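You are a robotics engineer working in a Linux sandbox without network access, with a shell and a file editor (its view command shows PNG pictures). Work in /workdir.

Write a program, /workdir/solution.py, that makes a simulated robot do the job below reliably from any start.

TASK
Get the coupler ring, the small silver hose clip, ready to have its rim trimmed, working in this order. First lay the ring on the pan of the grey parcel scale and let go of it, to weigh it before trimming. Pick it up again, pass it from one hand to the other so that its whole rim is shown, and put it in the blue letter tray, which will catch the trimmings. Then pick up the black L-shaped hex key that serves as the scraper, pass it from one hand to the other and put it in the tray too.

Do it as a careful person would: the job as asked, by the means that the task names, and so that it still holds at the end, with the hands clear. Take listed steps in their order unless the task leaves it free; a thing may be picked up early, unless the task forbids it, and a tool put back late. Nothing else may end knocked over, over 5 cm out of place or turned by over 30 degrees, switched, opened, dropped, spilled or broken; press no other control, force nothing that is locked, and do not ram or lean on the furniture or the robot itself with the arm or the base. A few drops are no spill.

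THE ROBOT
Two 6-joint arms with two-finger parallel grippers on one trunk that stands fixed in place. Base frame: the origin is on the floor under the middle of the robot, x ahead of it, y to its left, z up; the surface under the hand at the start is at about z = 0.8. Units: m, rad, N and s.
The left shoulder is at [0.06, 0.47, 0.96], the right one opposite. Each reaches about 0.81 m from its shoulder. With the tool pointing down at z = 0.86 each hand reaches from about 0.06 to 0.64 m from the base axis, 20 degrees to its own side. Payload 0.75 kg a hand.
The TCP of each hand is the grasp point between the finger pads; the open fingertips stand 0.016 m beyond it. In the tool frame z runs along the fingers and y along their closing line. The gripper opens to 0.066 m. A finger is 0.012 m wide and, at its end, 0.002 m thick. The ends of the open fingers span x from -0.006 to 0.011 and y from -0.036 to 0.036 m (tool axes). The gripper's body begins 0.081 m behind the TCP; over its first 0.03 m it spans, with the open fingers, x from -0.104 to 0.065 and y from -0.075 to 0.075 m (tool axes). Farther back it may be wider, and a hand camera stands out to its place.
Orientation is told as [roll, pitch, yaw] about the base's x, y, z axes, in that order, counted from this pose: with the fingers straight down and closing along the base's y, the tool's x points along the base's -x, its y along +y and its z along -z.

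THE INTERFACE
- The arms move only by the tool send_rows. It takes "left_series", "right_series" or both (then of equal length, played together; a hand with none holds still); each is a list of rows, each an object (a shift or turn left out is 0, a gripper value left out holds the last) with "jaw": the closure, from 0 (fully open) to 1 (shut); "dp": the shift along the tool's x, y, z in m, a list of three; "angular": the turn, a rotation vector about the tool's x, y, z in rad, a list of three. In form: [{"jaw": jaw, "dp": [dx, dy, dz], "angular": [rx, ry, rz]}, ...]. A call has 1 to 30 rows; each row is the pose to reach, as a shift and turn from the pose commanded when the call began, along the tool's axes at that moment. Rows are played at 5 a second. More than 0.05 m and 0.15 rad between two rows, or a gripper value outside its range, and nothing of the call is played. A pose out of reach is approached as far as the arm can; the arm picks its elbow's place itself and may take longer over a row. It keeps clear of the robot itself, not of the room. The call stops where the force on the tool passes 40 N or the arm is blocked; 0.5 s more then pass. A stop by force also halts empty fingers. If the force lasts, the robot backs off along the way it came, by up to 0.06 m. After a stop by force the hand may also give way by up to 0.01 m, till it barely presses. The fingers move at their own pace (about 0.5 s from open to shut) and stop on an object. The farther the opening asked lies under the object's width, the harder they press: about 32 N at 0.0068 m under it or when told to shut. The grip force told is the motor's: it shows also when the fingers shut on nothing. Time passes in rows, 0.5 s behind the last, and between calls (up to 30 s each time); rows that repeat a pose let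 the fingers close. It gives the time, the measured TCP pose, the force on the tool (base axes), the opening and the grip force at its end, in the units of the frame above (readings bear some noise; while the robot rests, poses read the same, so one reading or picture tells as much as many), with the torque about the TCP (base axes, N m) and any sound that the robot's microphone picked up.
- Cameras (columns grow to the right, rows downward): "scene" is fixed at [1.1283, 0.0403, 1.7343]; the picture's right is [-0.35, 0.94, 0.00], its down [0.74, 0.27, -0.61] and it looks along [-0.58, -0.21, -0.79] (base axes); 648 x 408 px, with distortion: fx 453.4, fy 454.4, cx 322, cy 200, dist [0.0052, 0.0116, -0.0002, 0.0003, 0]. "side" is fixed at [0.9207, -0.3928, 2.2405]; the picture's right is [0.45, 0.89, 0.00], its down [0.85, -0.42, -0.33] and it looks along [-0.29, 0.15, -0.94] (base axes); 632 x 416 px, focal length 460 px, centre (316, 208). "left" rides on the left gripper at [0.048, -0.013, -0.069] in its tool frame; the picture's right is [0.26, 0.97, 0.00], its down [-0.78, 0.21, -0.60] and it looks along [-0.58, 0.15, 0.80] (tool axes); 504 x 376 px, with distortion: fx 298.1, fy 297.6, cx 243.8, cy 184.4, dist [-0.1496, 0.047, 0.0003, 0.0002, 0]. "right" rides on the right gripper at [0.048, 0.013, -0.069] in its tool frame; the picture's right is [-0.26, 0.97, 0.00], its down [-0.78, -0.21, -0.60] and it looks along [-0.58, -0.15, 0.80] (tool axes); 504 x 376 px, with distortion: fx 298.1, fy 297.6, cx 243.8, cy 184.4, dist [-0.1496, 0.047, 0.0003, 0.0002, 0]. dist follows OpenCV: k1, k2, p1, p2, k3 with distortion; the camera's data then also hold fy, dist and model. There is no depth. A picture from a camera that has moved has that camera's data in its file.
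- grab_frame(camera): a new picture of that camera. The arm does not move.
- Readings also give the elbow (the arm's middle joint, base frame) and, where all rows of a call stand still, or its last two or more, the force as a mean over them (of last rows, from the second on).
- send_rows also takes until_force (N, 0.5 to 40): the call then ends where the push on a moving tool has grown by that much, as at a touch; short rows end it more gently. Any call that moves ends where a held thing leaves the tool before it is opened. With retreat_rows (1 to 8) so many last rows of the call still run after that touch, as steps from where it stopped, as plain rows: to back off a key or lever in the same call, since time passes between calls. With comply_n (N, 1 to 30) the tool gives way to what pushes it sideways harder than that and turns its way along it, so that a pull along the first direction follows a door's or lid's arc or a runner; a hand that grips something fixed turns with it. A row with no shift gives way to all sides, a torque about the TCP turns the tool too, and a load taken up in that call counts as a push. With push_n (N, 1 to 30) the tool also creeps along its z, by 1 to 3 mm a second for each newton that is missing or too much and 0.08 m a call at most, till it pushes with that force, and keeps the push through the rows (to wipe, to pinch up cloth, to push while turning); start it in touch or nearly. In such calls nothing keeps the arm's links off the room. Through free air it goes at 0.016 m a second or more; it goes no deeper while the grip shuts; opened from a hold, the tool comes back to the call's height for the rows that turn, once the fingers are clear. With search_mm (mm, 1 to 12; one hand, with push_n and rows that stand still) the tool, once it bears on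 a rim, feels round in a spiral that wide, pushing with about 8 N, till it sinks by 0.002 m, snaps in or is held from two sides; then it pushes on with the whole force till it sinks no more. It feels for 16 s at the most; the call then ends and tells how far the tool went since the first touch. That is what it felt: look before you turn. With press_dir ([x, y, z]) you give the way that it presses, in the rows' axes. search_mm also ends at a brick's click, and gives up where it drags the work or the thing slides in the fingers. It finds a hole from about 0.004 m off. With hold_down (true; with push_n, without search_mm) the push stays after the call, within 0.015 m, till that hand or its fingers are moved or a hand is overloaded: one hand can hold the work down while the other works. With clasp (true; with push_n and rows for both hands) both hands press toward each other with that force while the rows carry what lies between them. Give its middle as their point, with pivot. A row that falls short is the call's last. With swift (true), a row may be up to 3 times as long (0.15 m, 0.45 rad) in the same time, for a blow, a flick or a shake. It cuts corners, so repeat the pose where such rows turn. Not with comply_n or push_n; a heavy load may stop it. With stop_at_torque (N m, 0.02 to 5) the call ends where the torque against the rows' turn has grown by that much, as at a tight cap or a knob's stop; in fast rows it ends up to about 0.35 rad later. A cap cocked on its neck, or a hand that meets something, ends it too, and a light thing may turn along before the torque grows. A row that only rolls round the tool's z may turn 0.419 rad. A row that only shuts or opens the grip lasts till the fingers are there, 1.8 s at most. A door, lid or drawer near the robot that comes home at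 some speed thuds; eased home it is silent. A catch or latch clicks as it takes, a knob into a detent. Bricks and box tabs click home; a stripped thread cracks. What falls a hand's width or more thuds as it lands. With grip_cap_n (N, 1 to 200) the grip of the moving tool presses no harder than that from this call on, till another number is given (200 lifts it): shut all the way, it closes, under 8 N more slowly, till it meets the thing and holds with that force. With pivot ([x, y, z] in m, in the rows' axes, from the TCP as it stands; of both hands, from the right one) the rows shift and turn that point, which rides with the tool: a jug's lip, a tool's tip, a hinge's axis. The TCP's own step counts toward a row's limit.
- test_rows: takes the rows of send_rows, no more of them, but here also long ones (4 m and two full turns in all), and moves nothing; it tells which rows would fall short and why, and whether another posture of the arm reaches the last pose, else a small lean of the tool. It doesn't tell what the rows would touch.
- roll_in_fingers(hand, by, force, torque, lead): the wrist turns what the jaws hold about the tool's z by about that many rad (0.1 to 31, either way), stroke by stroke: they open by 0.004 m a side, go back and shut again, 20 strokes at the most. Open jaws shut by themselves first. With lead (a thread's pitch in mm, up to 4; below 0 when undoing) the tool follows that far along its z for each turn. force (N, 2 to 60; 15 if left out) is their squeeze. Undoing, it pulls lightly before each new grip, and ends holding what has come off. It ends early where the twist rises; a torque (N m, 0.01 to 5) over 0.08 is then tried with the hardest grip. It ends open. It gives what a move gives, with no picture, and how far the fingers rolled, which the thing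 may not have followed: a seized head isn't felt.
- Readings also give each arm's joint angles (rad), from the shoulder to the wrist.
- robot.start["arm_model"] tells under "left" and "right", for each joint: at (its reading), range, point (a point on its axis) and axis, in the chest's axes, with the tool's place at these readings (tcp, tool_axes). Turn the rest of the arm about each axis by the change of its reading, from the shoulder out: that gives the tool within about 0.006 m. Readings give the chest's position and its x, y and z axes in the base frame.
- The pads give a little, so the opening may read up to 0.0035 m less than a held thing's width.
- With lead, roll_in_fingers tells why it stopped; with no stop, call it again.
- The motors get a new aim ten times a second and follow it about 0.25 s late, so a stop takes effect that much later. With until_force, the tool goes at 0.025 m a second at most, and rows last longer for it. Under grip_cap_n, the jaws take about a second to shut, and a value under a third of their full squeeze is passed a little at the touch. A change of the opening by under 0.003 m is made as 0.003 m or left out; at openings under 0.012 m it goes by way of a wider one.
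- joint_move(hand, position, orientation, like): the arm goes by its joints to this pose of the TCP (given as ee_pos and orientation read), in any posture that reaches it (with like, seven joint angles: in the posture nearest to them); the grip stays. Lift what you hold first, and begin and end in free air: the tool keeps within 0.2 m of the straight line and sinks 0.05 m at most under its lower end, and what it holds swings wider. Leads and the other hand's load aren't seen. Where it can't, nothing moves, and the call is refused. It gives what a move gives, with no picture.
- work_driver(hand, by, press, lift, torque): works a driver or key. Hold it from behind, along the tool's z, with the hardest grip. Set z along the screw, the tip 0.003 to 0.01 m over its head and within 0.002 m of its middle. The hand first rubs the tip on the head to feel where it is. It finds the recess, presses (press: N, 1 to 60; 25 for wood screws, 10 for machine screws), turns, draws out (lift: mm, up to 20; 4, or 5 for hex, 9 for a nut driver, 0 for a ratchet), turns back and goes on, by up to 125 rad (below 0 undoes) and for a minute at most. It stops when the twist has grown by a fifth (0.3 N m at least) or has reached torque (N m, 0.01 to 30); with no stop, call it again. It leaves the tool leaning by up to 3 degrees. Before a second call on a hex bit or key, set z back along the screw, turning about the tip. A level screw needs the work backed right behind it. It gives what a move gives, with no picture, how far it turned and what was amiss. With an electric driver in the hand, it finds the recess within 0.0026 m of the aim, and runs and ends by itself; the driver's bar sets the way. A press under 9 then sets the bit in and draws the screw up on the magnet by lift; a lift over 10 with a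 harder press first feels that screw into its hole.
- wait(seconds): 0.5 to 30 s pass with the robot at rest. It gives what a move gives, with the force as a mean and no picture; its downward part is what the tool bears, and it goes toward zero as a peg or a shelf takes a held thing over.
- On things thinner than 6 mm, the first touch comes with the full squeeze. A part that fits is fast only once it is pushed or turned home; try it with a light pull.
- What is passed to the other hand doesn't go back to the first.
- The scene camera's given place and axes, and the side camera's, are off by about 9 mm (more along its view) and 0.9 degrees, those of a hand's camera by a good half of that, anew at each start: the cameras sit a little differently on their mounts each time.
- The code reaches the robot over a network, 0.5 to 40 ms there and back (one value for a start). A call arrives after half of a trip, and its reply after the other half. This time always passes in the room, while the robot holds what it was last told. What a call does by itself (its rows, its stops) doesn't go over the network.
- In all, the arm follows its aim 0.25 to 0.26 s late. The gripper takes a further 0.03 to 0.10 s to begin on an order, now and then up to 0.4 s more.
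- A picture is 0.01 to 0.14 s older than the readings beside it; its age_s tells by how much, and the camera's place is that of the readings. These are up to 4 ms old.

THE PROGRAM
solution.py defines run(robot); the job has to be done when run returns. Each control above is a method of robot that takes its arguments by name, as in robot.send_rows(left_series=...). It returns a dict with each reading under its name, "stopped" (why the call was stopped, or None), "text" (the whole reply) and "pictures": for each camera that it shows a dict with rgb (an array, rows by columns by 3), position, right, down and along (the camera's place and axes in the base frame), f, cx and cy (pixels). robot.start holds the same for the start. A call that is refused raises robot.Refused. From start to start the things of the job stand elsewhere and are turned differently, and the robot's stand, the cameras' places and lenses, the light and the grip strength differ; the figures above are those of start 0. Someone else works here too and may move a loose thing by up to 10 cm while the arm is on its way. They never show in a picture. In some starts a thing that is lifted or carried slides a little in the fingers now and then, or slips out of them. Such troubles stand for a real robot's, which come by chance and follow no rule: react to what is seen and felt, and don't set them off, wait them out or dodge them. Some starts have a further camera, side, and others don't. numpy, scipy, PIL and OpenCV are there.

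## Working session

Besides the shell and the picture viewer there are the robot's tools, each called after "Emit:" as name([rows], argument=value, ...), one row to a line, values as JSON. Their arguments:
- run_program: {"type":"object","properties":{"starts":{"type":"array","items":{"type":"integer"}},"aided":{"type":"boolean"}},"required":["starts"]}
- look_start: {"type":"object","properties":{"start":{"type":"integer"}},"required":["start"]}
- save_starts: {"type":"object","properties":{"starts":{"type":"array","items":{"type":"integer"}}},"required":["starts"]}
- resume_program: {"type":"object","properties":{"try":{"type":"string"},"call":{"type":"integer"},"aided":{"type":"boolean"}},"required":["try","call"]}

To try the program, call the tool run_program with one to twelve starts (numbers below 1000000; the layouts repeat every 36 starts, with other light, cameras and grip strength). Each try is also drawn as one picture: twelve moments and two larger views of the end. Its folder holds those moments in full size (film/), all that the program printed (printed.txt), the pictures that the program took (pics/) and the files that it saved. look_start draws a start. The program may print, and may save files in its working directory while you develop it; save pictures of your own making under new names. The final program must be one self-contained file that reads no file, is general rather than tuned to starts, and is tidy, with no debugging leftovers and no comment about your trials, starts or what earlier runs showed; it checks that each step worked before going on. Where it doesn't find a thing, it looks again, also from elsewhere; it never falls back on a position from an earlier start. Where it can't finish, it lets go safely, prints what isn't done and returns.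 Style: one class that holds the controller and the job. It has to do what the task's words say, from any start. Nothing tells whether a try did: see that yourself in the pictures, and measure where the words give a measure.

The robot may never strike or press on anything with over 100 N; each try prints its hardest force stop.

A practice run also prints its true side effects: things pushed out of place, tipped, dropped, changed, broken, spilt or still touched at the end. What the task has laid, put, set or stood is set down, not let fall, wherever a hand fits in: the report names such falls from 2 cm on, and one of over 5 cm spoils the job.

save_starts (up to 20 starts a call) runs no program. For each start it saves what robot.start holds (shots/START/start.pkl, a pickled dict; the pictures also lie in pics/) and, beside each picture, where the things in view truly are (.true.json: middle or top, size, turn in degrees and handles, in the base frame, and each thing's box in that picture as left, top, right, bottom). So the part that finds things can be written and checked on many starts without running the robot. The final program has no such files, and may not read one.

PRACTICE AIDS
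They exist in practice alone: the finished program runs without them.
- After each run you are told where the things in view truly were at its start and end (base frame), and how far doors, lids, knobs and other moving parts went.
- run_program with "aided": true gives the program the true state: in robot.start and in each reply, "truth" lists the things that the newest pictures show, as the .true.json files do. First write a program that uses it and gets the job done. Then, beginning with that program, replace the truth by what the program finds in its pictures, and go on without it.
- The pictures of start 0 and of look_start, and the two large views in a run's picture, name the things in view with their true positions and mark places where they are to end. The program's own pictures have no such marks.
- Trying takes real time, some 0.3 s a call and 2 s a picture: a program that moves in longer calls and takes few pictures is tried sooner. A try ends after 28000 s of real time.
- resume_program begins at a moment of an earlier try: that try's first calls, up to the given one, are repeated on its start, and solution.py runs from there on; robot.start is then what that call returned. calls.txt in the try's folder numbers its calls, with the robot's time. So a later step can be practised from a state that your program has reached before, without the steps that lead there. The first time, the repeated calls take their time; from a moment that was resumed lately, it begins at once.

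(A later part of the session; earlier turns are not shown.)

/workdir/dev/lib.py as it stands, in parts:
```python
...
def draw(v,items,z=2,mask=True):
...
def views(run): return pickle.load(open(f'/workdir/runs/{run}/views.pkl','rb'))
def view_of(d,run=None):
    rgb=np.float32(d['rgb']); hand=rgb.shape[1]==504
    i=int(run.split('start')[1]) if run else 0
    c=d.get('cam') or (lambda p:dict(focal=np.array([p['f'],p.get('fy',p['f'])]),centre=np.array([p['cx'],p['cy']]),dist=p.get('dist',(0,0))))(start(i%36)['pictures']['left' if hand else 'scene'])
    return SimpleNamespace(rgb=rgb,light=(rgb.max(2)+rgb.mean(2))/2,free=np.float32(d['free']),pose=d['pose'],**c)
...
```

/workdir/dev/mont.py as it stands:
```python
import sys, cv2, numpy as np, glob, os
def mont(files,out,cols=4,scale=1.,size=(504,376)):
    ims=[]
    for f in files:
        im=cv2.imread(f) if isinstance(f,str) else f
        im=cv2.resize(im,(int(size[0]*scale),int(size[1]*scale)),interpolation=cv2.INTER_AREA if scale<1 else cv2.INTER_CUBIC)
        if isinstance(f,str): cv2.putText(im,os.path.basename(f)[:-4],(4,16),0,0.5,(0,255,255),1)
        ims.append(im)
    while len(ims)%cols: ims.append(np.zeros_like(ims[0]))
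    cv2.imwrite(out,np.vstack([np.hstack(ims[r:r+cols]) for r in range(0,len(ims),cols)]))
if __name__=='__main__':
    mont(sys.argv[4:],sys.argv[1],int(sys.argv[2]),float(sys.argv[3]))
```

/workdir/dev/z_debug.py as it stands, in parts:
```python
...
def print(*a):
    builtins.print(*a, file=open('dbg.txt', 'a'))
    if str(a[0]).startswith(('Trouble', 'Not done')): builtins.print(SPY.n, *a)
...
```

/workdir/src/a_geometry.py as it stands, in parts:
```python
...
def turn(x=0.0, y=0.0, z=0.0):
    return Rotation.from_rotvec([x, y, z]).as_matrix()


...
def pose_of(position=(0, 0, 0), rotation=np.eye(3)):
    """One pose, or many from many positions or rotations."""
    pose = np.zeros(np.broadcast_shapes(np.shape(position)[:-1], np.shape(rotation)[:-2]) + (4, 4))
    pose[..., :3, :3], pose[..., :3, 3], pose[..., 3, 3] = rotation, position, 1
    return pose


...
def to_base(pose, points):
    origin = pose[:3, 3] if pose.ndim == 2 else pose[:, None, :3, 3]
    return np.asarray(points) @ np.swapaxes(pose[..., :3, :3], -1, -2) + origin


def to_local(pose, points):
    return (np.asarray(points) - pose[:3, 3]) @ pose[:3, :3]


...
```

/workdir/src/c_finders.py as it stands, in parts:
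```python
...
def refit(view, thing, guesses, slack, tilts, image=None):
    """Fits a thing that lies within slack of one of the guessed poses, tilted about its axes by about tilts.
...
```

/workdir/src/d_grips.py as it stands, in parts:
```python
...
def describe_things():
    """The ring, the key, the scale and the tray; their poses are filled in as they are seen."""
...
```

```bash
cd /workdir; cat src/c_finders.py; cat dev/lib.py; cat dev/z_debug.py
```

```text
# ---------------------------------------------------------------- finding things

def search_step(view, plane):
    return np.clip(pixel_size(view, plane[:3, 3]) * 0.75, 0.0006, 0.0015)


def ring_candidates(view, plane, half, count):
    """Likely poses of a ring whose middle lies about on the plane, with their scores."""
    step = search_step(view, plane)
    x, y = np.meshgrid(*[span(RING_RADIUS + 10 * step, step)] * 2, indexing="ij")
    off = (np.hypot(x, y) - RING_RADIUS) / step
    band = np.exp(-off ** 2 / 6) - 0.3 * np.exp(-off ** 2 / 40)
    kernel = band * np.exp(2j * np.arctan2(x, y)) / band.clip(0).sum()
    flat, seen, points = flatten(view, view.light, plane, half, step)
    field = edge_field(flat, seen, SHARP_EDGE)
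    score = correlate(field.real, kernel.real) + correlate(field.imag, kernel.imag)
    return [(pose_of(points[at], plane[:3, :3]), score[at]) for at in peaks(score, count, 0.025 / step)]


def tumbled_ring_candidates(view, plane, half, count):
    """Likely poses of a ring that leans on something or stands on its edge, where edges of all directions crowd."""
    flat, seen, points = flatten(view, view.light, shifted(plane, 0.012 * UP), half, 0.001)
    field = edge_field(flat, seen, SHARP_EDGE)
    crowd = blurred(np.abs(field), 11) - np.hypot(blurred(field.real, 11), blurred(field.imag, 11))
    stands = []
    for tilt, yaws in ((0.45, full_turn(40)), (np.pi / 2, full_turn(15) / 2)):
        height = RING_RADIUS * np.sin(tilt) + RING_HEIGHT / 2 * np.cos(tilt)
        stands += [pose_of((height - 0.018) * UP, turn(z=yaw) @ turn(x=tilt)) for yaw in yaws]
    shifts = grid(span(0.02, 0.0015), span(0.02, 0.0015), span(0.008, 0.008))
    return [(best_shift(view, ring_outline, shifted(np.array(stands), points[at]), shifts, SHARP_EDGE), crowd[at])
            for at in peaks(crowd, count, 35)]


def all_round(view, fit):
    """How well the weaker parts of a ring's outline are borne out; rounded corners and parallel lines score low."""
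    sector = np.int32((np.arctan2(fit.points[:, 1], fit.points[:, 0]) / np.pi + 1) * 4) % 8
    edge_on = abs(unit(to_local(fit.pose, view.pose[:3, 3]))[2]) < 0.4
    return 0.0 if edge_on else np.sort(np.bincount(sector, fit.match) / np.bincount(sector))[:5].mean()


def housing_turn(view, ring, trust=0.0):
    """The ring's pose, turned so that x points to its screw housing and y to the screw's head.

    With trust, the given turn is kept unless another one fits the edges better by that much.
    """
    field = edge_field(view.light, view.free, SHARP_EDGE)
    band = cv2.convexHull(np.int32(project(view, to_base(ring, RING_RIMS))))
    outside = cv2.fillConvexPoly(np.ones_like(view.free), band, 0.0)
    field *= cv2.erode(outside, np.ones((3, 3)))
    turns, scores = [], []
    for angle, flip in product(np.radians(np.arange(-180, 180, 4)), (0, np.pi)):
        turns.append(twist(z=angle) @ twist(x=flip))
        hulls = [hull_edges(project(view, to_base(ring @ turns[-1], part))) for part in HOUSING]
        pixels, normals = map(np.vstack, zip(*hulls))
        match = edge_match(field, pixels, normals, span(1, 1), SHARP_EDGE)
        scores.append(match.max(1).mean() / (0.3 + sample(outside, pixels, 0).mean()) + trust * (abs(angle) < 0.3))
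    return ring @ turns[np.argmax(scores)]


def hull_edges(pixels):
    """Points along the convex hull of pixels, and its normals there."""
    corners = cv2.convexHull(np.float32(pixels))[:, 0]
    sides = np.roll(corners, -1, 0) - corners
    ends = np.cumsum(np.linalg.norm(sides, axis=1))
    along = np.arange(0, ends[-1], 1.0)
    side = np.searchsorted(ends, along)
    tangents = unit(sides)[side]
    return corners[side] + sides[side] - tangents * (ends[side] - along)[:, None], tangents[:, ::-1] * [1, -1]


def key_candidates(view, plane, half, count):
    """Likely poses of a key that lies about on the plane, on either of its sides, with their scores.

    A key is a black line that stops at its ends; parts of it may be lost against a dark ground.
    """
    step = max(search_step(view, plane), 0.001)
    flat, seen, points = flatten(view, view.rgb.max(2), plane, np.add(half, 0.09), step)
    flat = blurred(flat, 0.6)
    disc = cv2.getStructuringElement(cv2.MORPH_ELLIPSE, (int(0.006 / step) * 2 + 1,) * 2)
    around = cv2.morphologyEx(flat, cv2.MORPH_CLOSE, disc)
    ground = np.percentile(flat[seen > 0], 75) + 1 if seen.any() else 255
    line = np.clip(3.3 * (1 - flat / (around + 1)) - 0.5, 0, 1) * np.clip(5 * around / ground - 1.2, 0, 1) * seen
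    bare = (1 - line) * np.clip(5 * flat / ground - 1.8, 0, 1) * seen
    maybe = np.maximum(cv2.dilate(line, np.ones((3, 3))), 0.3 * (1 - seen))
    order = np.argsort(-np.where(beyond(plane, half, points) < 0, line, -1), axis=None)
    seeds = order[:np.clip((line > 0.3).sum(), 100, 12000)]
    middle = np.array([KEY_LONG / 2, 0, 0])
    evidence, gaps = line - bare, np.array([0.007, 0.012, 0.017])

    def mean_at(image, frame, xs, ys):
        offsets = np.int32(np.round((grid(xs, ys, [0.0]) - middle) @ frame.T / step))
        return image.take(seeds[:, None] + offsets[:, 0] * image.shape[1] + offsets[:, 1], mode="clip").mean(1)

    frames = [turn(z=yaw) @ turn(x=flip) for yaw, flip in product(full_turn(3), (0, np.pi))]
    along, scores = np.linspace(0.002, KEY_LONG - 0.004, 14), []
    for frame in frames:
        score = (0.72 * mean_at(evidence, frame, along, [0.0])
                 + 0.28 * mean_at(evidence, frame, [KEY_LONG], np.linspace(0.01, KEY_SHORT - 0.002, 5))
                 - mean_at(line, frame, along[:-2:2], [-0.009, 0.009]))
        for xs, ys in ((-gaps, [0.0]), (KEY_LONG + gaps, [0.0]), ([KEY_LONG], KEY_SHORT + gaps)):
            score = score * (1 - 0.8 * mean_at(maybe, frame, xs, ys))
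        scores.append(score)
    best, which = np.full(flat.shape, -1.0), np.zeros(flat.shape, int)
    best.flat[seeds], which.flat[seeds] = np.max(scores, 0), np.argmax(scores, 0)
    return [(pose_of(points[at], plane[:3, :3] @ frames[which[at]]) @ pose_of(-middle), max(best[at], 0.0))
            for at in peaks(best, count, 0.02 / step)]


def refit(view, thing, guesses, slack, tilts, image=None):
    """Fits a thing that lies within slack of one of the guessed poses, tilted about its axes by about tilts.

    The first guess is the likeliest, so another one has to fit the better the farther it is turned from that.
    With an image, the thing is sought and judged in that, and only measured in the picture itself.
    """
    along = unit(to_base(guesses[0], thing.middle) - view.pose[:3, 3])
    right = unit(np.cross(view.pose[:3, 1], along))
    shifts = grid(span(slack, 0.0015), span(slack, 0.0015), span(slack, 0.004)) @ [right, np.cross(along, right), along]
    turns = [pose_of(thing.middle, turn(z=angle)) @ pose_of(-thing.middle) for angle in thing.turns]
    spread, fits = [slack / 2] * 3 + list(tilts), []
    for choice, guess in enumerate(guesses):
        pose = best_shift(view, thing.outline, guess @ turns, shifts, thing.edges, image)
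        pose = fit_outline(view, thing.outline, pose, spread, (6, 3, 2), thing.edges, expected=guess).pose
        fit = fit_outline(view, thing.outline, pose, spread, (), thing.edges, image)
        fit.choice, fit.doubt = choice, 0.04 * (choice > 0) + 0.05 * angle_between(guess, guesses[0])
        fits.append(fit)
    return max(fits, key=lambda fit: fit.support * fit.shown ** 0.5 - fit.doubt)


def box_candidates(view, image, box, plane, half, yaws):
    """Likely poses of a box that stands on the plane, by the edges of its silhouette."""
    step, size = 0.004, 161
    flat, seen, points = flatten(view, blurred(image, 0.7), plane, half, step)
    field = edge_field(flat, seen, box.edges)
    eye, scores = to_local(plane, view.pose[:3, 3]), []
    for yaw in yaws:
        on, outside = (part @ turn(z=yaw).T for part in box.outline(eye @ turn(z=yaw)))
        on, outside = ((eye + (part - eye) * eye[2] / (eye[2] - part[:, 2:]))[:, :2] for part in (on, outside))
        kernel = np.zeros((size, size), complex)
        np.add.at(kernel, tuple(np.clip(np.int32(np.round(on / step)) + size // 2, 0, size - 1).T),
                  (unit(outside - on) @ [1j, 1]) ** angle_factor(box.edges))
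        scores.append(sum(correlate(part(field), blurred(part(kernel).copy(), 1.0)) for part in (np.real, np.imag)))
    scores = np.array(scores)
    best = np.where(beyond(plane, half - 0.22, points) < 0, scores.max(0), -9)
    return [pose_of(points[at], turn(z=yaws[scores[:, at[0], at[1]].argmax()])) for at in peaks(best, 10, 4)]


def find_box(view, box, centre, half, yaws=full_turn(3), tilt=0.01):
    """The best fit of a box on the table within half of the centre, seen by a camera that may be off by tilt."""
    image = box.image(view)
    spread, reaches = [0.03, 0.03, 0.3 * tilt, tilt, tilt, 0.1], (6, 3, 2) if tilt <= 0.01 else (20, 10, 5, 3, 2)
    poses = box_candidates(view, image, box, pose_of([*centre[:2], TABLE_Z]), np.add(half, 0.22), yaws)
    return max((fit_outline(view, box.outline, pose, spread, reaches, box.edges, image) for pose in poses),
               key=lambda fit: fit.support * fit.shown ** 0.5)


def display_behind(view, scale):
    """The scale's pose, turned so that x points away from the end with the display and the keys."""
    detail = np.abs(gradient_of(blurred(view.light, 0.7)))
    end = grid(np.arange(-0.1, -0.07, 0.002), span(0.065, 0.002), [SCALE_SIZE[2]])
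    return max((scale, scale @ twist(z=np.pi)),
               key=lambda pose: np.percentile(sample(detail, project(view, to_base(pose, end))), 75))


def not_blue(view):
    """An image in which blue things are dark, with their slots filled."""
    red, green, blue = np.moveaxis(blurred(view.rgb, 0.6), 2, 0)
    share = np.clip((blue - (red + green) / 2) / (blue + 15), 0, 0.3)
    return 300 * (0.3 - cv2.morphologyEx(share, cv2.MORPH_CLOSE, np.ones((5, 5))))


import sys, pickle, json, glob, time, os
os.chdir('/workdir'); sys.path.insert(0,'/workdir/dev')
from mont import mont
exec(''.join(open(f).read() for f in sorted(glob.glob('/workdir/src/[a-y]_*.py'))))
np.set_printoptions(precision=4,suppress=True,linewidth=170)
def start(i): return pickle.load(open(f'/workdir/shots/{i}/start.pkl','rb'))
def truths(i):
    T={}
    for f in glob.glob(f'/workdir/shots/{i}/pics/*.true.json'):
        for t in json.load(open(f))['things']: T[t['name']]=t
    return T
def tool_of(r,h): return pose_of(r[h+'_ee_pos'],Rotation.from_euler('xyz',r[h+'_orientation']).as_matrix()@FINGERS_DOWN)
def bgr(v): return np.ascontiguousarray(np.uint8(v.rgb[...,::-1]))
def draw(v,items,z=2,mask=True):
    im=bgr(v)
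    if mask: im[v.free==0]=im[v.free==0]//2+np.uint8([40,0,40])
    im=cv2.resize(im,None,fx=z,fy=z,interpolation=cv2.INTER_CUBIC)
    for pose,ol,col in items:
        _,px,n=outline_pixels(v,pose,ol)
        for p in px:
            if np.abs(p).max()<3000: cv2.circle(im,tuple(np.int32(np.round((p+.5)*z-.5))),1,col,-1)
    return im
def views(run): return pickle.load(open(f'/workdir/runs/{run}/views.pkl','rb'))
def view_of(d,run=None):
    rgb=np.float32(d['rgb']); hand=rgb.shape[1]==504
    i=int(run.split('start')[1]) if run else 0
    c=d.get('cam') or (lambda p:dict(focal=np.array([p['f'],p.get('fy',p['f'])]),centre=np.array([p['cx'],p['cy']]),dist=p.get('dist',(0,0))))(start(i%36)['pictures']['left' if hand else 'scene'])
    return SimpleNamespace(rgb=rgb,light=(rgb.max(2)+rgb.mean(2))/2,free=np.float32(d['free']),pose=d['pose'],**c)
def crop(im,v,pt,z,r=110):
    c=np.int32(project(v,pt)*z); im=cv2.copyMakeBorder(im,r*z,r*z,r*z,r*z,0); c=np.clip(c,0,[504*z,376*z])
    return im[c[1]:c[1]+2*r*z,c[0]:c[0]+2*r*z]


# ======== dev only ========
import pickle, time, os
np.set_printoptions(precision=4, suppress=True, linewidth=200)
LOG = []; VIEWS = []
import builtins
def print(*a):
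    builtins.print(*a, file=open('dbg.txt', 'a'))
    if str(a[0]).startswith(('Trouble', 'Not done')): builtins.print(SPY.n, *a)
class Spy:
    def __init__(s, r): s.r = r; s.start = r.start; s.Refused = r.Refused; s.n = 0; s.truth = r.start.get('truth'); s.clock = 0
    def __getattr__(s, name):
        def f(**kw):
            r = getattr(s.r, name)(**kw); s.n += 1
            s.truth = r.get('truth', s.truth); s.clock = r.get('clock', s.clock)
            t = r['text']
            if r.get('stopped') or (name != 'grab_frame' and not t.startswith('clock')) or 'heard' in t:
                print('   !! call', s.n, name, r.get('stopped'), '|', t[:t.find('clock:')][:250].replace('\n', ' '), [l for l in t.split('\n') if 'heard' in l])
            LOG.append((s.n, name, kw, {k: v for k, v in r.items() if k not in ('pictures', 'text')}))
            return r
        return f
def _draw(v, pose, ol, text):
    im = np.ascontiguousarray(np.uint8(v.rgb[..., ::-1])); im[v.free == 0] = im[v.free == 0] // 2 + np.uint8([30, 0, 30])
    for p in outline_pixels(v, pose, ol)[1]:
        if np.abs(p).max() < 3000: cv2.circle(im, tuple(np.int32(np.round(p))), 1, (0, 255, 0), -1)
    cv2.line(im, *[tuple(np.int32(np.clip(q, -3000, 3000))) for q in project(v, to_base(pose, [[0, 0, 0], [.012, 0, 0]]))], (0, 0, 255), 1)
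    cv2.putText(im, text, (4, 368), 0, .55, (0, 255, 255), 2); cv2.imwrite('ov_%03d.jpg' % SPY.n, im)
def _rec(kind, view, what, fit, **kw):
    VIEWS.append(dict(cam=dict(focal=view.focal, centre=view.centre, dist=view.dist), n=SPY.n, kind=kind, what=what.name, pose=view.pose, rgb=np.uint8(view.rgb), free=view.free > 0, fit=fit.pose, support=fit.support, tool=dict(JOB.tool), truth=SPY.truth, **kw))
_refit, _find_box = refit, find_box
def refit(view, thing, guesses, slack, tilts, image=None):
    import sys
    fit = _refit(view, thing, guesses, slack, tilts, image); expected = guesses[0]
    d = (to_base(fit.pose, thing.pivot) - to_base(expected, thing.pivot)) * 1e3
    P = housing_turn(view, fit.pose, .02) if thing.name == 'ring' else fit.pose
    print('  [%d] %s %s sup %.2f shown %.2f moved %s rot %s hturn %.0f' % (SPY.n, sys._getframe(1).f_code.co_name, thing.name, fit.support, fit.shown, d.round(1), np.degrees(rotation_vector(expected[:3, :3].T @ fit.pose[:3, :3])).round(0), np.degrees(yaw_of(expected[:3, :3].T @ P[:3, 0]))))
    _draw(view, P, thing.outline, '%d %.2f' % (SPY.n, fit.support)); _rec('refit', view, thing, fit, expected=expected, guesses=guesses, slack=slack, tilts=tilts)
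    return fit
def find_box(view, box, *a):
    fit = _find_box(view, box, *a)
    print('  [%d] box %s sup %.2f shown %.2f at %s tilt %.1f' % (SPY.n, box.name, fit.support, fit.shown, fit.pose[:3, 3].round(3), np.degrees(np.arccos(fit.pose[2, 2]))))
    _draw(view, fit.pose, box.outline, '%d %.2f' % (SPY.n, fit.support)); _rec('box', view, box, fit, args=a)
    return fit
def _wrap(name, after=None):
    f = getattr(RingAndKeyJob, name)
    def g(self, *a, **k):
        if not after: print('[%d] t%.0f %s %s' % (SPY.n, SPY.clock, name, ' '.join(getattr(x, 'name', x) for x in a if isinstance(x, str) or hasattr(x, 'name'))))
        r = f(self, *a, **k)
        if after: after(self, r, *a)
        return r
    setattr(RingAndKeyJob, name, g)
for _n in ('pick_up', 'hand_over', 'put', 'set_aside', 'find', 'survey', 'recover', 'tip_over'): _wrap(_n)
def _sight(self, fit, view, thing, spot):
    print('  [%d] sight %s q %.2f sup %.2f shown %.2f at %s off %s' % (SPY.n, thing.name, fit.quality, fit.support, fit.shown, to_base(fit.pose, thing.middle).round(3), ((to_base(fit.pose, thing.middle) - spot) * 1e3).round(0)))
    _draw(view, fit.pose, thing.outline, '%d q%.2f' % (SPY.n, fit.quality)); _rec('sight', view, thing, fit, spot=spot)
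_wrap('sight', _sight)
def _touch(self, r, hand, goal, *a):
    print('  [%d] touched, off goal mm %s tilt %.0f' % (SPY.n, ((self.tool[hand] - goal)[:3, 3] * 1e3).round(1), np.degrees(np.arccos(min(1, -goal[2, 2])))))
_wrap('touch_down', _touch)
_wrap('grasp', lambda self, r, hand, thing, ih: print('  [%d] grasp w %.4f in hand %s' % (SPY.n, self.opening[hand], (ih[:3, 3] * 1e3).round(1))))
_wrap('survey', lambda self, r, hand, box: print('    box now', box.pose[:2, 3].round(3)))
def _pp(self, plan, hand, thing, *a):
    if self.held[hand] is thing: print('  place cost %.1f tilt %.0f at %s' % (plan.cost, np.degrees(plan.tilt), plan.pose[:3, 3].round(3)))
_wrap('plan_place', _pp)
_mv = RingAndKeyJob.move
def _move(self, hand, goal, tol):
    n = SPY.n; _mv(self, hand, goal, tol); e = distance(self.tool[hand], pulled_in(hand, goal))
    if e > tol: print('    (move took %d calls, left %.1f mm of %.1f)' % (SPY.n - n, e * 1e3, tol * 1e3))
RingAndKeyJob.move = _move
def run(robot):
    global SPY, JOB
    SPY = Spy(robot); JOB = RingAndKeyJob(SPY); t = time.process_time()
    try: JOB.run()
    finally:
        print('calls', SPY.n, 'cpu', round(time.process_time() - t), 'lag', {h: (JOB.lag[h] * 1e3).round(0).tolist() for h in HANDS})
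        pickle.dump(LOG, open('log.pkl', 'wb')); pickle.dump(VIEWS, open('views.pkl', 'wb'))
```

```bash
cd /workdir; cat > /tmp/sz.py <<'E'
import pickle,glob,sys
for f in sorted(glob.glob('/workdir/runs/01[67]_start*/log.pkl')):
    L=pickle.load(open(f,'rb')); S={}
    for n,name,kw,r in L:
        for t in r.get('truth') or []:
            if t['name'] in('hex key','hose clip','parcel scale','letter tray') or 'tray' in t['name']: S.setdefault(t['name'],t.get('size'))
    print(f.split('/')[-2],S)
E
python3 /tmp/sz.py; python3 dev/mont.py v/a.png 3 1.0 runs/017_start59/ov_{109,111,124,126,128,131}.jpg
```

```text
016_start26 {'hose clip': [0.042, 0.049, 0.012], 'rack letter tray': [0.24, 0.33], 'hex key': [0.095, 0.036, 0.005], 'parcel scale': [0.17, 0.22, 0.018], 'letter tray': [0.255, 0.345, 0.065]}
016_start27 {'hose clip': [0.042, 0.049, 0.012], 'rack letter tray': [0.24, 0.33], 'hex key': [0.095, 0.036, 0.005], 'parcel scale': [0.17, 0.22, 0.018], 'letter tray': [0.255, 0.345, 0.065]}
016_start28 {'hose clip': [0.042, 0.049, 0.012], 'rack letter tray': [0.24, 0.33], 'hex key': [0.095, 0.036, 0.005], 'parcel scale': [0.17, 0.22, 0.018], 'letter tray': [0.255, 0.345, 0.065]}
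016_start29 {'hose clip': [0.042, 0.049, 0.012], 'rack letter tray': [0.24, 0.33], 'hex key': [0.095, 0.036, 0.005], 'parcel scale': [0.17, 0.22, 0.018], 'letter tray': [0.255, 0.345, 0.065]}
016_start30 {'hose clip': [0.042, 0.049, 0.012], 'rack letter tray': [0.24, 0.33], 'hex key': [0.095, 0.036, 0.005], 'parcel scale': [0.17, 0.22, 0.018], 'letter tray': [0.255, 0.345, 0.065]}
016_start31 {'hose clip': [0.042, 0.049, 0.012], 'rack letter tray': [0.24, 0.33], 'hex key': [0.095, 0.036, 0.005], 'parcel scale': [0.17, 0.22, 0.018], 'letter tray': [0.255, 0.345, 0.065]}
016_start32 {'hose clip': [0.042, 0.049, 0.012], 'rack letter tray': [0.24, 0.33], 'hex key': [0.095, 0.036, 0.005], 'parcel scale': [0.17, 0.22, 0.018], 'letter tray': [0.255, 0.345, 0.065]}
016_start33 {'hose clip': [0.042, 0.049, 0.012], 'rack letter tray': [0.24, 0.33], 'hex key': [0.095, 0.036, 0.005], 'parcel scale': [0.17, 0.22, 0.018], 'letter tray': [0.255, 0.345, 0.065]}
016_start34 {'hose clip': [0.042, 0.049, 0.012], 'rack letter tray': [0.24, 0.33], 'hex key': [0.095, 0.036, 0.005], 'parcel scale': [0.17, 0.22, 0.018], 'letter tray': [0.255, 0.345, 0.065]}
016_start35 {'hose clip': [0.042, 0.049, 0.012], 'rack letter tray': [0.24, 0.33], 'hex key': [0.095, 0.036, 0.005], 'parcel scale': [0.17, 0.22, 0.018], 'letter tray': [0.255, 0.345, 0.065]}
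017_start37 {'hose clip': [0.042, 0.049, 0.012], 'rack letter tray': [0.24, 0.33], 'hex key': [0.095, 0.036, 0.005], 'parcel scale': [0.17, 0.22, 0.018], 'letter tray': [0.255, 0.345, 0.065]}
017_start38 {'hose clip': [0.042, 0.049, 0.012], 'rack letter tray': [0.24, 0.33], 'hex key': [0.095, 0.036, 0.005], 'parcel scale': [0.17, 0.22, 0.018], 'letter tray': [0.255, 0.345, 0.065]}
017_start39 {'hose clip': [0.042, 0.049, 0.012], 'rack letter tray': [0.24, 0.33], 'hex key': [0.095, 0.036, 0.005], 'parcel scale': [0.17, 0.22, 0.018], 'letter tray': [0.255, 0.345, 0.065]}
017_start43 {'hose clip': [0.042, 0.049, 0.012], 'rack letter tray': [0.24, 0.33], 'hex key': [0.095, 0.036, 0.005], 'parcel scale': [0.17, 0.22, 0.018], 'letter tray': [0.255, 0.345, 0.065]}
017_start44 {'hose clip': [0.042, 0.049, 0.012], 'rack letter tray': [0.24, 0.33], 'hex key': [0.095, 0.036, 0.005], 'parcel scale': [0.17, 0.22, 0.018], 'letter tray': [0.255, 0.345, 0.065]}
017_start45 {'hose clip': [0.042, 0.049, 0.012], 'rack letter tray': [0.24, 0.33], 'hex key': [0.095, 0.036, 0.005], 'parcel scale': [0.17, 0.22, 0.018], 'letter tray': [0.255, 0.345, 0.065]}
017_start49 {'hose clip': [0.042, 0.049, 0.012], 'rack letter tray': [0.24, 0.33], 'hex key': [0.095, 0.036, 0.005], 'parcel scale': [0.17, 0.22, 0.018], 'letter tray': [0.255, 0.345, 0.065]}
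017_start50 {'hose clip': [0.042, 0.049, 0.012], 'rack letter tray': [0.24, 0.33], 'hex key': [0.095, 0.036, 0.005], 'letter tray': [0.255, 0.345, 0.065], 'parcel scale': [0.17, 0.22, 0.018]}
017_start56 {'hose clip': [0.042, 0.049, 0.012], 'rack letter tray': [0.24, 0.33], 'hex key': [0.095, 0.036, 0.005], 'parcel scale': [0.17, 0.22, 0.018], 'letter tray': [0.255, 0.345, 0.065]}
017_start59 {'hose clip': [0.042, 0.049, 0.012], 'rack letter tray': [0.24, 0.33], 'hex key': [0.095, 0.036, 0.005], 'parcel scale': [0.17, 0.22, 0.018], 'letter tray': [0.255, 0.345, 0.065]}
017_start60 {'hose clip': [0.042, 0.049, 0.012], 'rack letter tray': [0.24, 0.33], 'hex key': [0.095, 0.036, 0.005], 'parcel scale': [0.17, 0.22, 0.018], 'letter tray': [0.255, 0.345, 0.065]}
017_start61 {'hose clip': [0.042, 0.049, 0.012], 'rack letter tray': [0.24, 0.33], 'hex key': [0.095, 0.036, 0.005], 'parcel scale': [0.17, 0.22, 0.018], 'letter tray': [0.255, 0.345, 0.065]}
```

View /workdir/v/a.png

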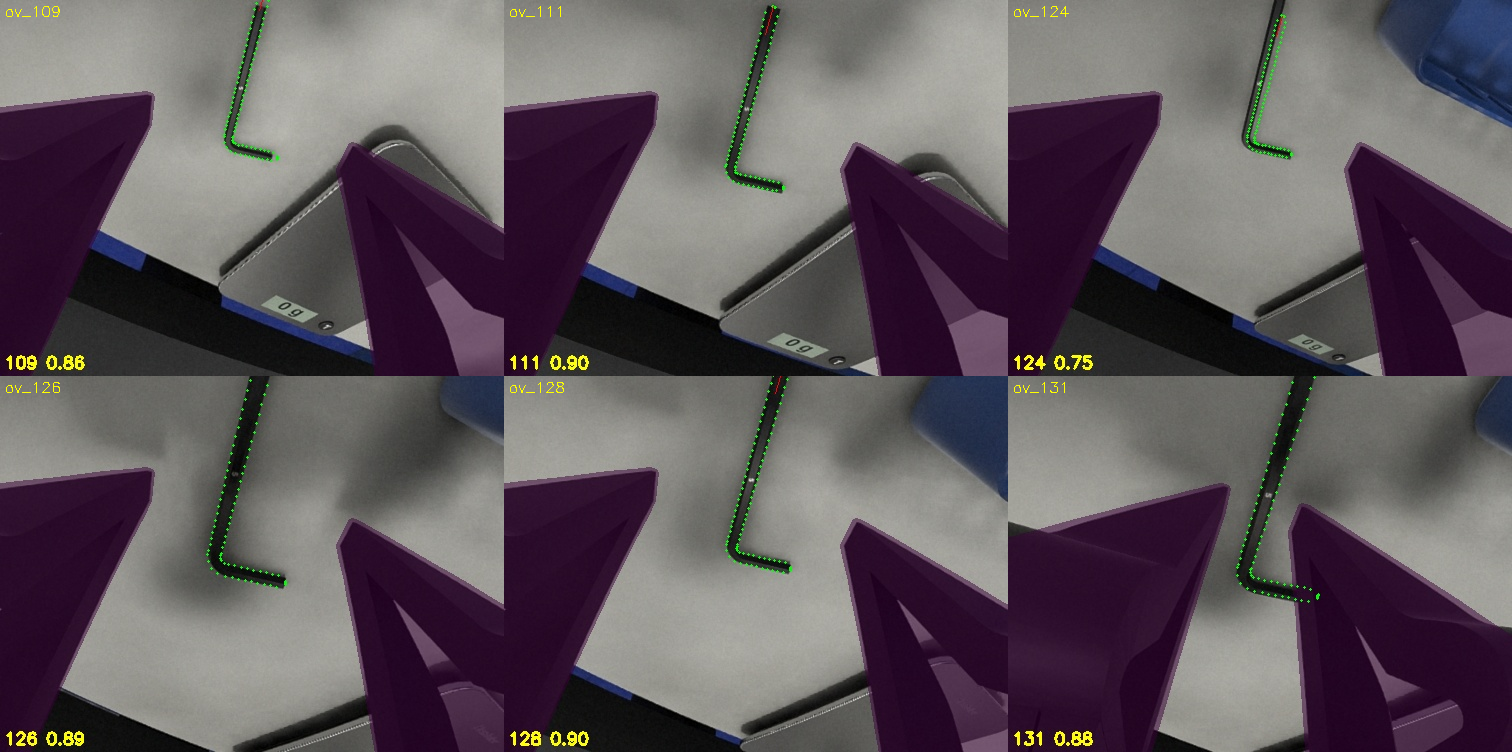

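```bash
cd /workdir; cat > dev/t_pitch.py <<'E'
from lib import *
ring,key,scale,tray=describe_things()
ims=[];tot=0
for run in sorted(glob.glob('runs/'+sys.argv[1])):
    run=run.split('/')[1]
    for d in views(run):
        if d['kind']!='refit' or d['what']!='key' or tuple(d['tilts'])!=(0.04,0.04,0.1): continue
        v=view_of(d,run); e=d['expected']; tot+=1
        g=[e@pose_of(key.middle,turn(y=a))@pose_of(-key.middle) for a in (0,-0.09,0.09)]
        f=refit(v,key,g,d['slack'],d['tilts'])
        if f.choice:
            dd=to_local(d['fit'],to_base(f.pose,key.pivot))-key.pivot
            print(run,d['n'],'slack %.3f'%d['slack'],'sup %.2f -> %.2f'%(d['support'],f.support),'choice',f.choice,(dd*1e3).round(1),'z',round((to_base(f.pose,key.pivot)-to_base(e,key.pivot))[2]*1e3,1))
            im=draw(v,[(d['fit'],key.outline,(0,0,255)),(f.pose,key.outline,(0,255,0))],1,False)
            cv2.putText(im,'%s %d'%(run,d['n']),(4,368),0,.55,(0,255,255),2); ims.append(im)
print(tot,len(ims))
ims=ims[:12]
while len(ims)%4: ims.append(np.zeros_like(ims[0]))
cv2.imwrite('v/a.png',cv2.resize(np.vstack([np.hstack(ims[i:i+4]) for i in range(0,len(ims),4)]),None,fx=.8,fy=.8,interpolation=cv2.INTER_AREA))
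E
time python3 dev/t_pitch.py '017_start*'
```

```text
017_start39 120 slack 0.021 sup 0.81 -> 0.89 choice 1 [ 1.1  0.6 -3.7] z -4.0
017_start43 388 slack 0.021 sup 0.73 -> 0.84 choice 1 [ 10.2  -2.9 -15.4] z -8.7
017_start43 392 slack 0.011 sup 0.76 -> 0.83 choice 1 [ 1.2 -1.1 -5.7] z -3.0
017_start45 113 slack 0.011 sup 0.72 -> 0.77 choice 2 [ 6.6 -0.   0.6] z 2.5
017_start49 188 slack 0.011 sup 0.84 -> 0.91 choice 2 [ 9.5  0.1 -0.5] z 6.1
017_start56 128 slack 0.044 sup 0.86 -> 0.90 choice 2 [  6.    0.  -11.9] z 8.0
017_start59 124 slack 0.044 sup 0.75 -> 0.90 choice 2 [-12.3  -6.7  29.4] z 6.1
017_start59 166 slack 0.021 sup 0.70 -> 0.89 choice 2 [17.6 -0.1 -5.5] z 0.9
017_start59 168 slack 0.021 sup 0.82 -> 0.90 choice 2 [2.1 0.5 7. ] z 0.7
017_start59 174 slack 0.011 sup 0.70 -> 0.81 choice 2 [12.3  0.4  2.5] z 6.5
017_start59 192 slack 0.021 sup 0.83 -> 0.90 choice 2 [2.3 0.1 7.7] z 1.4
017_start59 195 slack 0.011 sup 0.71 -> 0.80 choice 2 [10.4  0.3  2.4] z 5.5
017_start59 197 slack 0.011 sup 0.66 -> 0.80 choice 2 [5.7 0.6 4.1] z 7.3
113 13
real	1m21.176s
user	1m32.194s
sys	0m6.540s
```

View /workdir/v/a.png

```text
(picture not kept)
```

```bash
cd /workdir; cat dev/sub.py; cp -r src /tmp/src_bak_017; grep -n "surveyor\|lies_in\|self.measure\|self.find(\|self.search(" src/*.py dev/mock.py dev/t_plan.py | cut -c1-170; cat dev/mock.py
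```

```text
def sub(path, old, new, count=1):
    s = open('/workdir/' + path).read()
    assert s.count(old) >= 1, (path, old[:60])
    assert count != 1 or s.count(old) == 1, ('many', old[:60])
    open('/workdir/' + path, 'w').write(s.replace(old, new))
def method(name, new, path='src/e_job.py'):
    import re
    s = open('/workdir/' + path).read()
    ind = '    ' if new.lstrip('\n').startswith('    ') else ''
    m = re.search(r'^%sdef %s\(.*?(?=^%s(def |# ----)|^def |\Z)' % (ind, name, ind), s, re.S | re.M)
    assert m, name
    body = new.strip('\n') + ('\n\n' if ind else '\n\n\n') if new.strip() else ''
    open('/workdir/' + path, 'w').write(s[:m.start()] + body + s[m.end():])
src/d_grips.py:27:        middle=pose_of(PAN_MIDDLE), inner=PAN_HALF, floor=SCALE_SIZE[2], pose=None, in_scene=None, surveyor=None)
src/d_grips.py:30:        middle=np.eye(4), inner=TRAY_INNER_HALF, floor=TRAY_FLOOR, pose=None, in_scene=None, surveyor=None)
src/e_job.py:55:        self.survey(OTHER[self.tray.surveyor], self.scale)
src/e_job.py:63:            self.find(ring)
src/e_job.py:75:            self.find(thing)
src/e_job.py:78:            elif thing.receiver and self.lies_in(thing, self.tray):
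src/e_job.py:93:                self.find(thing)
src/e_job.py:94:            if self.holder(thing) or not self.lies_in(thing, self.tray):
src/e_job.py:123:            self.find(thing)
src/e_job.py:218:        box_pose = self.measure(self.find(thing), box)
src/e_job.py:219:        if not self.lies_in(thing, box, box_pose):
src/e_job.py:279:    def lies_in(self, thing, box, box_pose=None):
src/e_job.py:457:                box.surveyor = None
src/e_job.py:466:        if box.surveyor == hand:
src/e_job.py:474:            pose = self.measure(self.look(hand), box)
src/e_job.py:478:                box.pose, box.surveyor = pose_of([*place[:2], TABLE_Z], box.pose[:3, :3]), hand
src/e_job.py:506:        fit = self.search(thing)
src/e_job.py:510:                fit = self.search(thing)
"""Crude kinematic stand-in with drawn pictures: catches crashes and logic faults. usage: mock.py layout [slip call numbers]"""
import sys; sys.path.insert(0,'/workdir/dev')
from lib import *
import runpy
cv2.setNumThreads(1)
class Mock:
    class Refused(Exception): pass
    def __init__(s,i,slips):
        s.start=start(i); T=truths(i); s.slips=slips; s.n=0; s.grasps=0; s.rng=np.random.default_rng(i)
        s.tool={h:tool_of(s.start,h) for h in HANDS}; s.aim=dict(s.tool); s.w={h:.066 for h in HANDS}; s.hold={h:None for h in HANDS}
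        s.cam={h:np.linalg.inv(s.tool[h])@make_view(s.start['pictures'][h]).pose for h in HANDS}
        t=T['hose clip']; k=T['hex key']
        s.P=dict(ring=pose_of([*t['centre'][:2],.806],turn(z=np.radians(t['yaw']-90)))@pose_of([-.0035,0,0]),key=pose_of([*k['centre'][:2],.8025],turn(z=np.radians(k['yaw'])))@pose_of([-.0475,-.0155,0]))
        t=T['parcel scale']; s.scale=pose_of(t['centre'][:2]+[.8],turn(z=np.radians(t['yaw']+90)))
        t=T['rack letter tray']; s.tray=pose_of(t['top'][:2]+[.8],turn(z=np.radians(t['yaw']+90))); s.events=[]
    def floor(s,p): return .8+.018*(beyond(s.scale,SCALE_SIZE[:2]/2,p)<0)+.004*(beyond(s.tray,TRAY_SIZE[:2]/2,p)<0)
    def reply(s,text='clock:',stopped=None):
        r=dict(stopped=stopped,text=text,clock=s.n,pictures={}); s.n+=1
        for h in HANDS:
            r[h+'_ee_pos']=s.tool[h][:3,3].tolist(); r[h+'_orientation']=Rotation.from_matrix(s.tool[h][:3,:3]@FINGERS_DOWN).as_euler('xyz').tolist()
            r[h+'_gripper_width']=s.w[h]; r[h+'_wrist_force']=[0,0,0]
        return r
    def drop(s,h,jitter=0):
        name=s.hold[h][0]; s.hold[h]=None
        if s.hold[OTHER[h]] and s.hold[OTHER[h]][0]==name: s.events.append(name+' passed'); return
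        mid=to_base(s.P[name],[.05*(name=='key'),0,0]); P=shifted(levelled(s.P[name],mid),np.r_[s.rng.normal(0,1,2)*jitter,0]); mid=to_base(P,[.05*(name=='key'),0,0])
        s.P[name]=shifted(P,(s.floor(mid)+(.0025 if name=='key' else .006)-P[2,3])*UP); s.events.append('%s %s by %s on %.3f'%(name,'fell' if jitter else 'laid',h,s.floor(mid)))
        if jitter and name=='ring' and os.environ.get('EDGE'): s.P[name]=shifted(s.P[name]@pose_of(rotation=turn(x=np.pi/2)),.015*UP)
    def go(s,h,aim):
        R=s.P['ring']; t=to_base(s.tool[h],[PAD_MIDDLE,0,TIP_Z])
        if abs(R[2,2])<.1 and not any(s.hold.values()) and t[2]<R[2,3]+.02 and (np.abs(to_local(R,t))<[.03,.03,.012]).all():
            s.P['ring']=shifted(R@pose_of(rotation=turn(x=np.pi/2)),-.015*UP-.025*R[:3,2]*np.sign(to_local(R,t)[2])); s.events.append('tipped')
        s.aim[h]=aim; j=joints_for(h,aim); j0=joints_for(h,s.tool[h]); P=pose_for(h,np.clip(j0,j-JOINT_LAG[0],j-JOINT_LAG[1]))
        tips=to_base(P,finger_points(s.w[h])[:4]); P=shifted(P,max(0,(s.floor(tips)-tips[:,2]).max())*UP); s.tool[h]=P
        if s.hold[h]: s.P[s.hold[h][0]]=P@s.hold[h][1]
    def joint_move(s,hand,position,orientation): s.go(hand,pose_of(position,Rotation.from_euler('xyz',orientation).as_matrix()@FINGERS_DOWN)); return s.reply()
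    def wait(s,seconds): return s.reply()
    def send_rows(s,**kw):
        (k,rows),=kw.items(); h=k.split('_')[0]; a=last=s.aim[h]
        for r in rows:
            P=a@pose_of(r['dp'],turn(*r['angular'])); assert distance(P,last)<.0501 and angle_between(P,last)<.1501; last=P; s.go(h,P)
            if s.hold[h] and s.grasps in s.slips and s.tool[h][2,3]>.9:
                s.slips.remove(s.grasps); s.drop(h,.03); s.w[h]=0; return s.reply('left the tool clock:','left the tool')
        if 'jaw' in r:
            w=(1-r['jaw'])*.066
            if w==0:
                for name,P in s.P.items():
                    pts=to_local(s.tool[h],to_base(P,key_axis(.001) if name=='key' else [[0,0,0]]))
                    if ((np.abs(pts-[.0035,0,.006])<[.007,s.w[h]/2-(.02 if name=='ring' else 0),.0106]).all(1)).any():
                        w=.0044 if name=='key' else .04; s.hold[h]=(name,np.linalg.inv(s.tool[h])@P); s.grasps+=1
            elif s.hold[h]: s.drop(h)
            s.w[h]=w
        return s.reply()
    def grab_frame(s,camera):
        p=dict(s.start['pictures'][camera]); s.n+=1
        if camera in HANDS:
            C=s.tool[camera]@s.cam[camera]; p.update(position=C[:3,3],right=C[:3,0],down=C[:3,1],along=C[:3,2])
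        v=make_view(p); im=np.full((v.rgb.shape[0]*2,v.rgb.shape[1]*2,3),180,np.uint8)
        def poly(pts,c):
            if (to_local(v.pose,pts)[:,2]>.01).all(): cv2.fillConvexPoly(im,cv2.convexHull(np.int32(np.clip(project(v,pts)*2+.5,-3e3,3e3)*16)),c,cv2.LINE_AA,4)
        def slab(P,lo,hi,c,n=(8,8,1)):
            d=(np.array(hi)-lo)/n
            for o in grid(*map(np.arange,n)): poly(to_base(P,lo+(o+grid([0,1],[0,1],[0,1]))*d),c)
        a,b,c=SCALE_SIZE; slab(s.scale,[-a/2,-b/2,0],[a/2,b/2,c],(120,120,120)); slab(s.scale,[-.1,-.03,c],[-.075,.03,c],(200,220,200),(1,1,1))
        a,b,c=TRAY_SIZE/[2,2,1]; B=(50,80,150)
        for lo,hi in (([-a,-b,0],[a,b,.004]),([-a,-b,0],[a,-b,c]),([-a,b,0],[a,b,c]),([a,-b,0],[a,b,c])): slab(s.tray,lo,hi,B)
        ax=key_axis(.006); ball=unit(grid(*[[-1,0,1]]*3))*.0027
        for p0,p1 in zip(ax,ax[1:]): poly(to_base(s.P['key'],np.vstack([p0+ball,p1+ball])),(25,25,25))
        R=s.P['ring']; A=np.linspace(0,2*np.pi,49); Q=[grid([a0,a1],[-.0045,.0045]) for a0,a1 in zip(A,A[1:])]; Q=[to_base(R,np.c_[RING_RADIUS*np.cos(q[:,0]),RING_RADIUS*np.sin(q[:,0]),q[:,1]]) for q in Q]
        for part in HOUSING: poly(to_base(R,part),(70,70,70))
        for q in Q: poly(q,(235,235,235))
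        for q in Q: poly(q[1::2],(60,60,60)); poly(q[::2],(60,60,60))
        if camera in HANDS:
            for side in (-1,1): poly(to_base(s.tool[camera],finger_corners(side,s.w[camera])),(45,45,45))
        p['rgb']=np.uint8(np.clip(cv2.resize(im,None,fx=.5,fy=.5,interpolation=cv2.INTER_AREA)+s.rng.normal(0,2,v.rgb.shape),0,255))
        return dict(pictures={camera:p},text='')
if __name__=='__main__':
    i=int(sys.argv[1]); m=Mock(i,[int(a) for a in sys.argv[2:]]); m.start['pictures']['scene']=m.grab_frame('scene')['pictures']['scene']
    os.makedirs('/tmp/mock%d'%i,exist_ok=True); os.chdir('/tmp/mock%d'%i); os.system('rm -f *')
    runpy.run_path('/workdir/solution.py')['run'](m); print(i,'calls',m.n,m.events)
```

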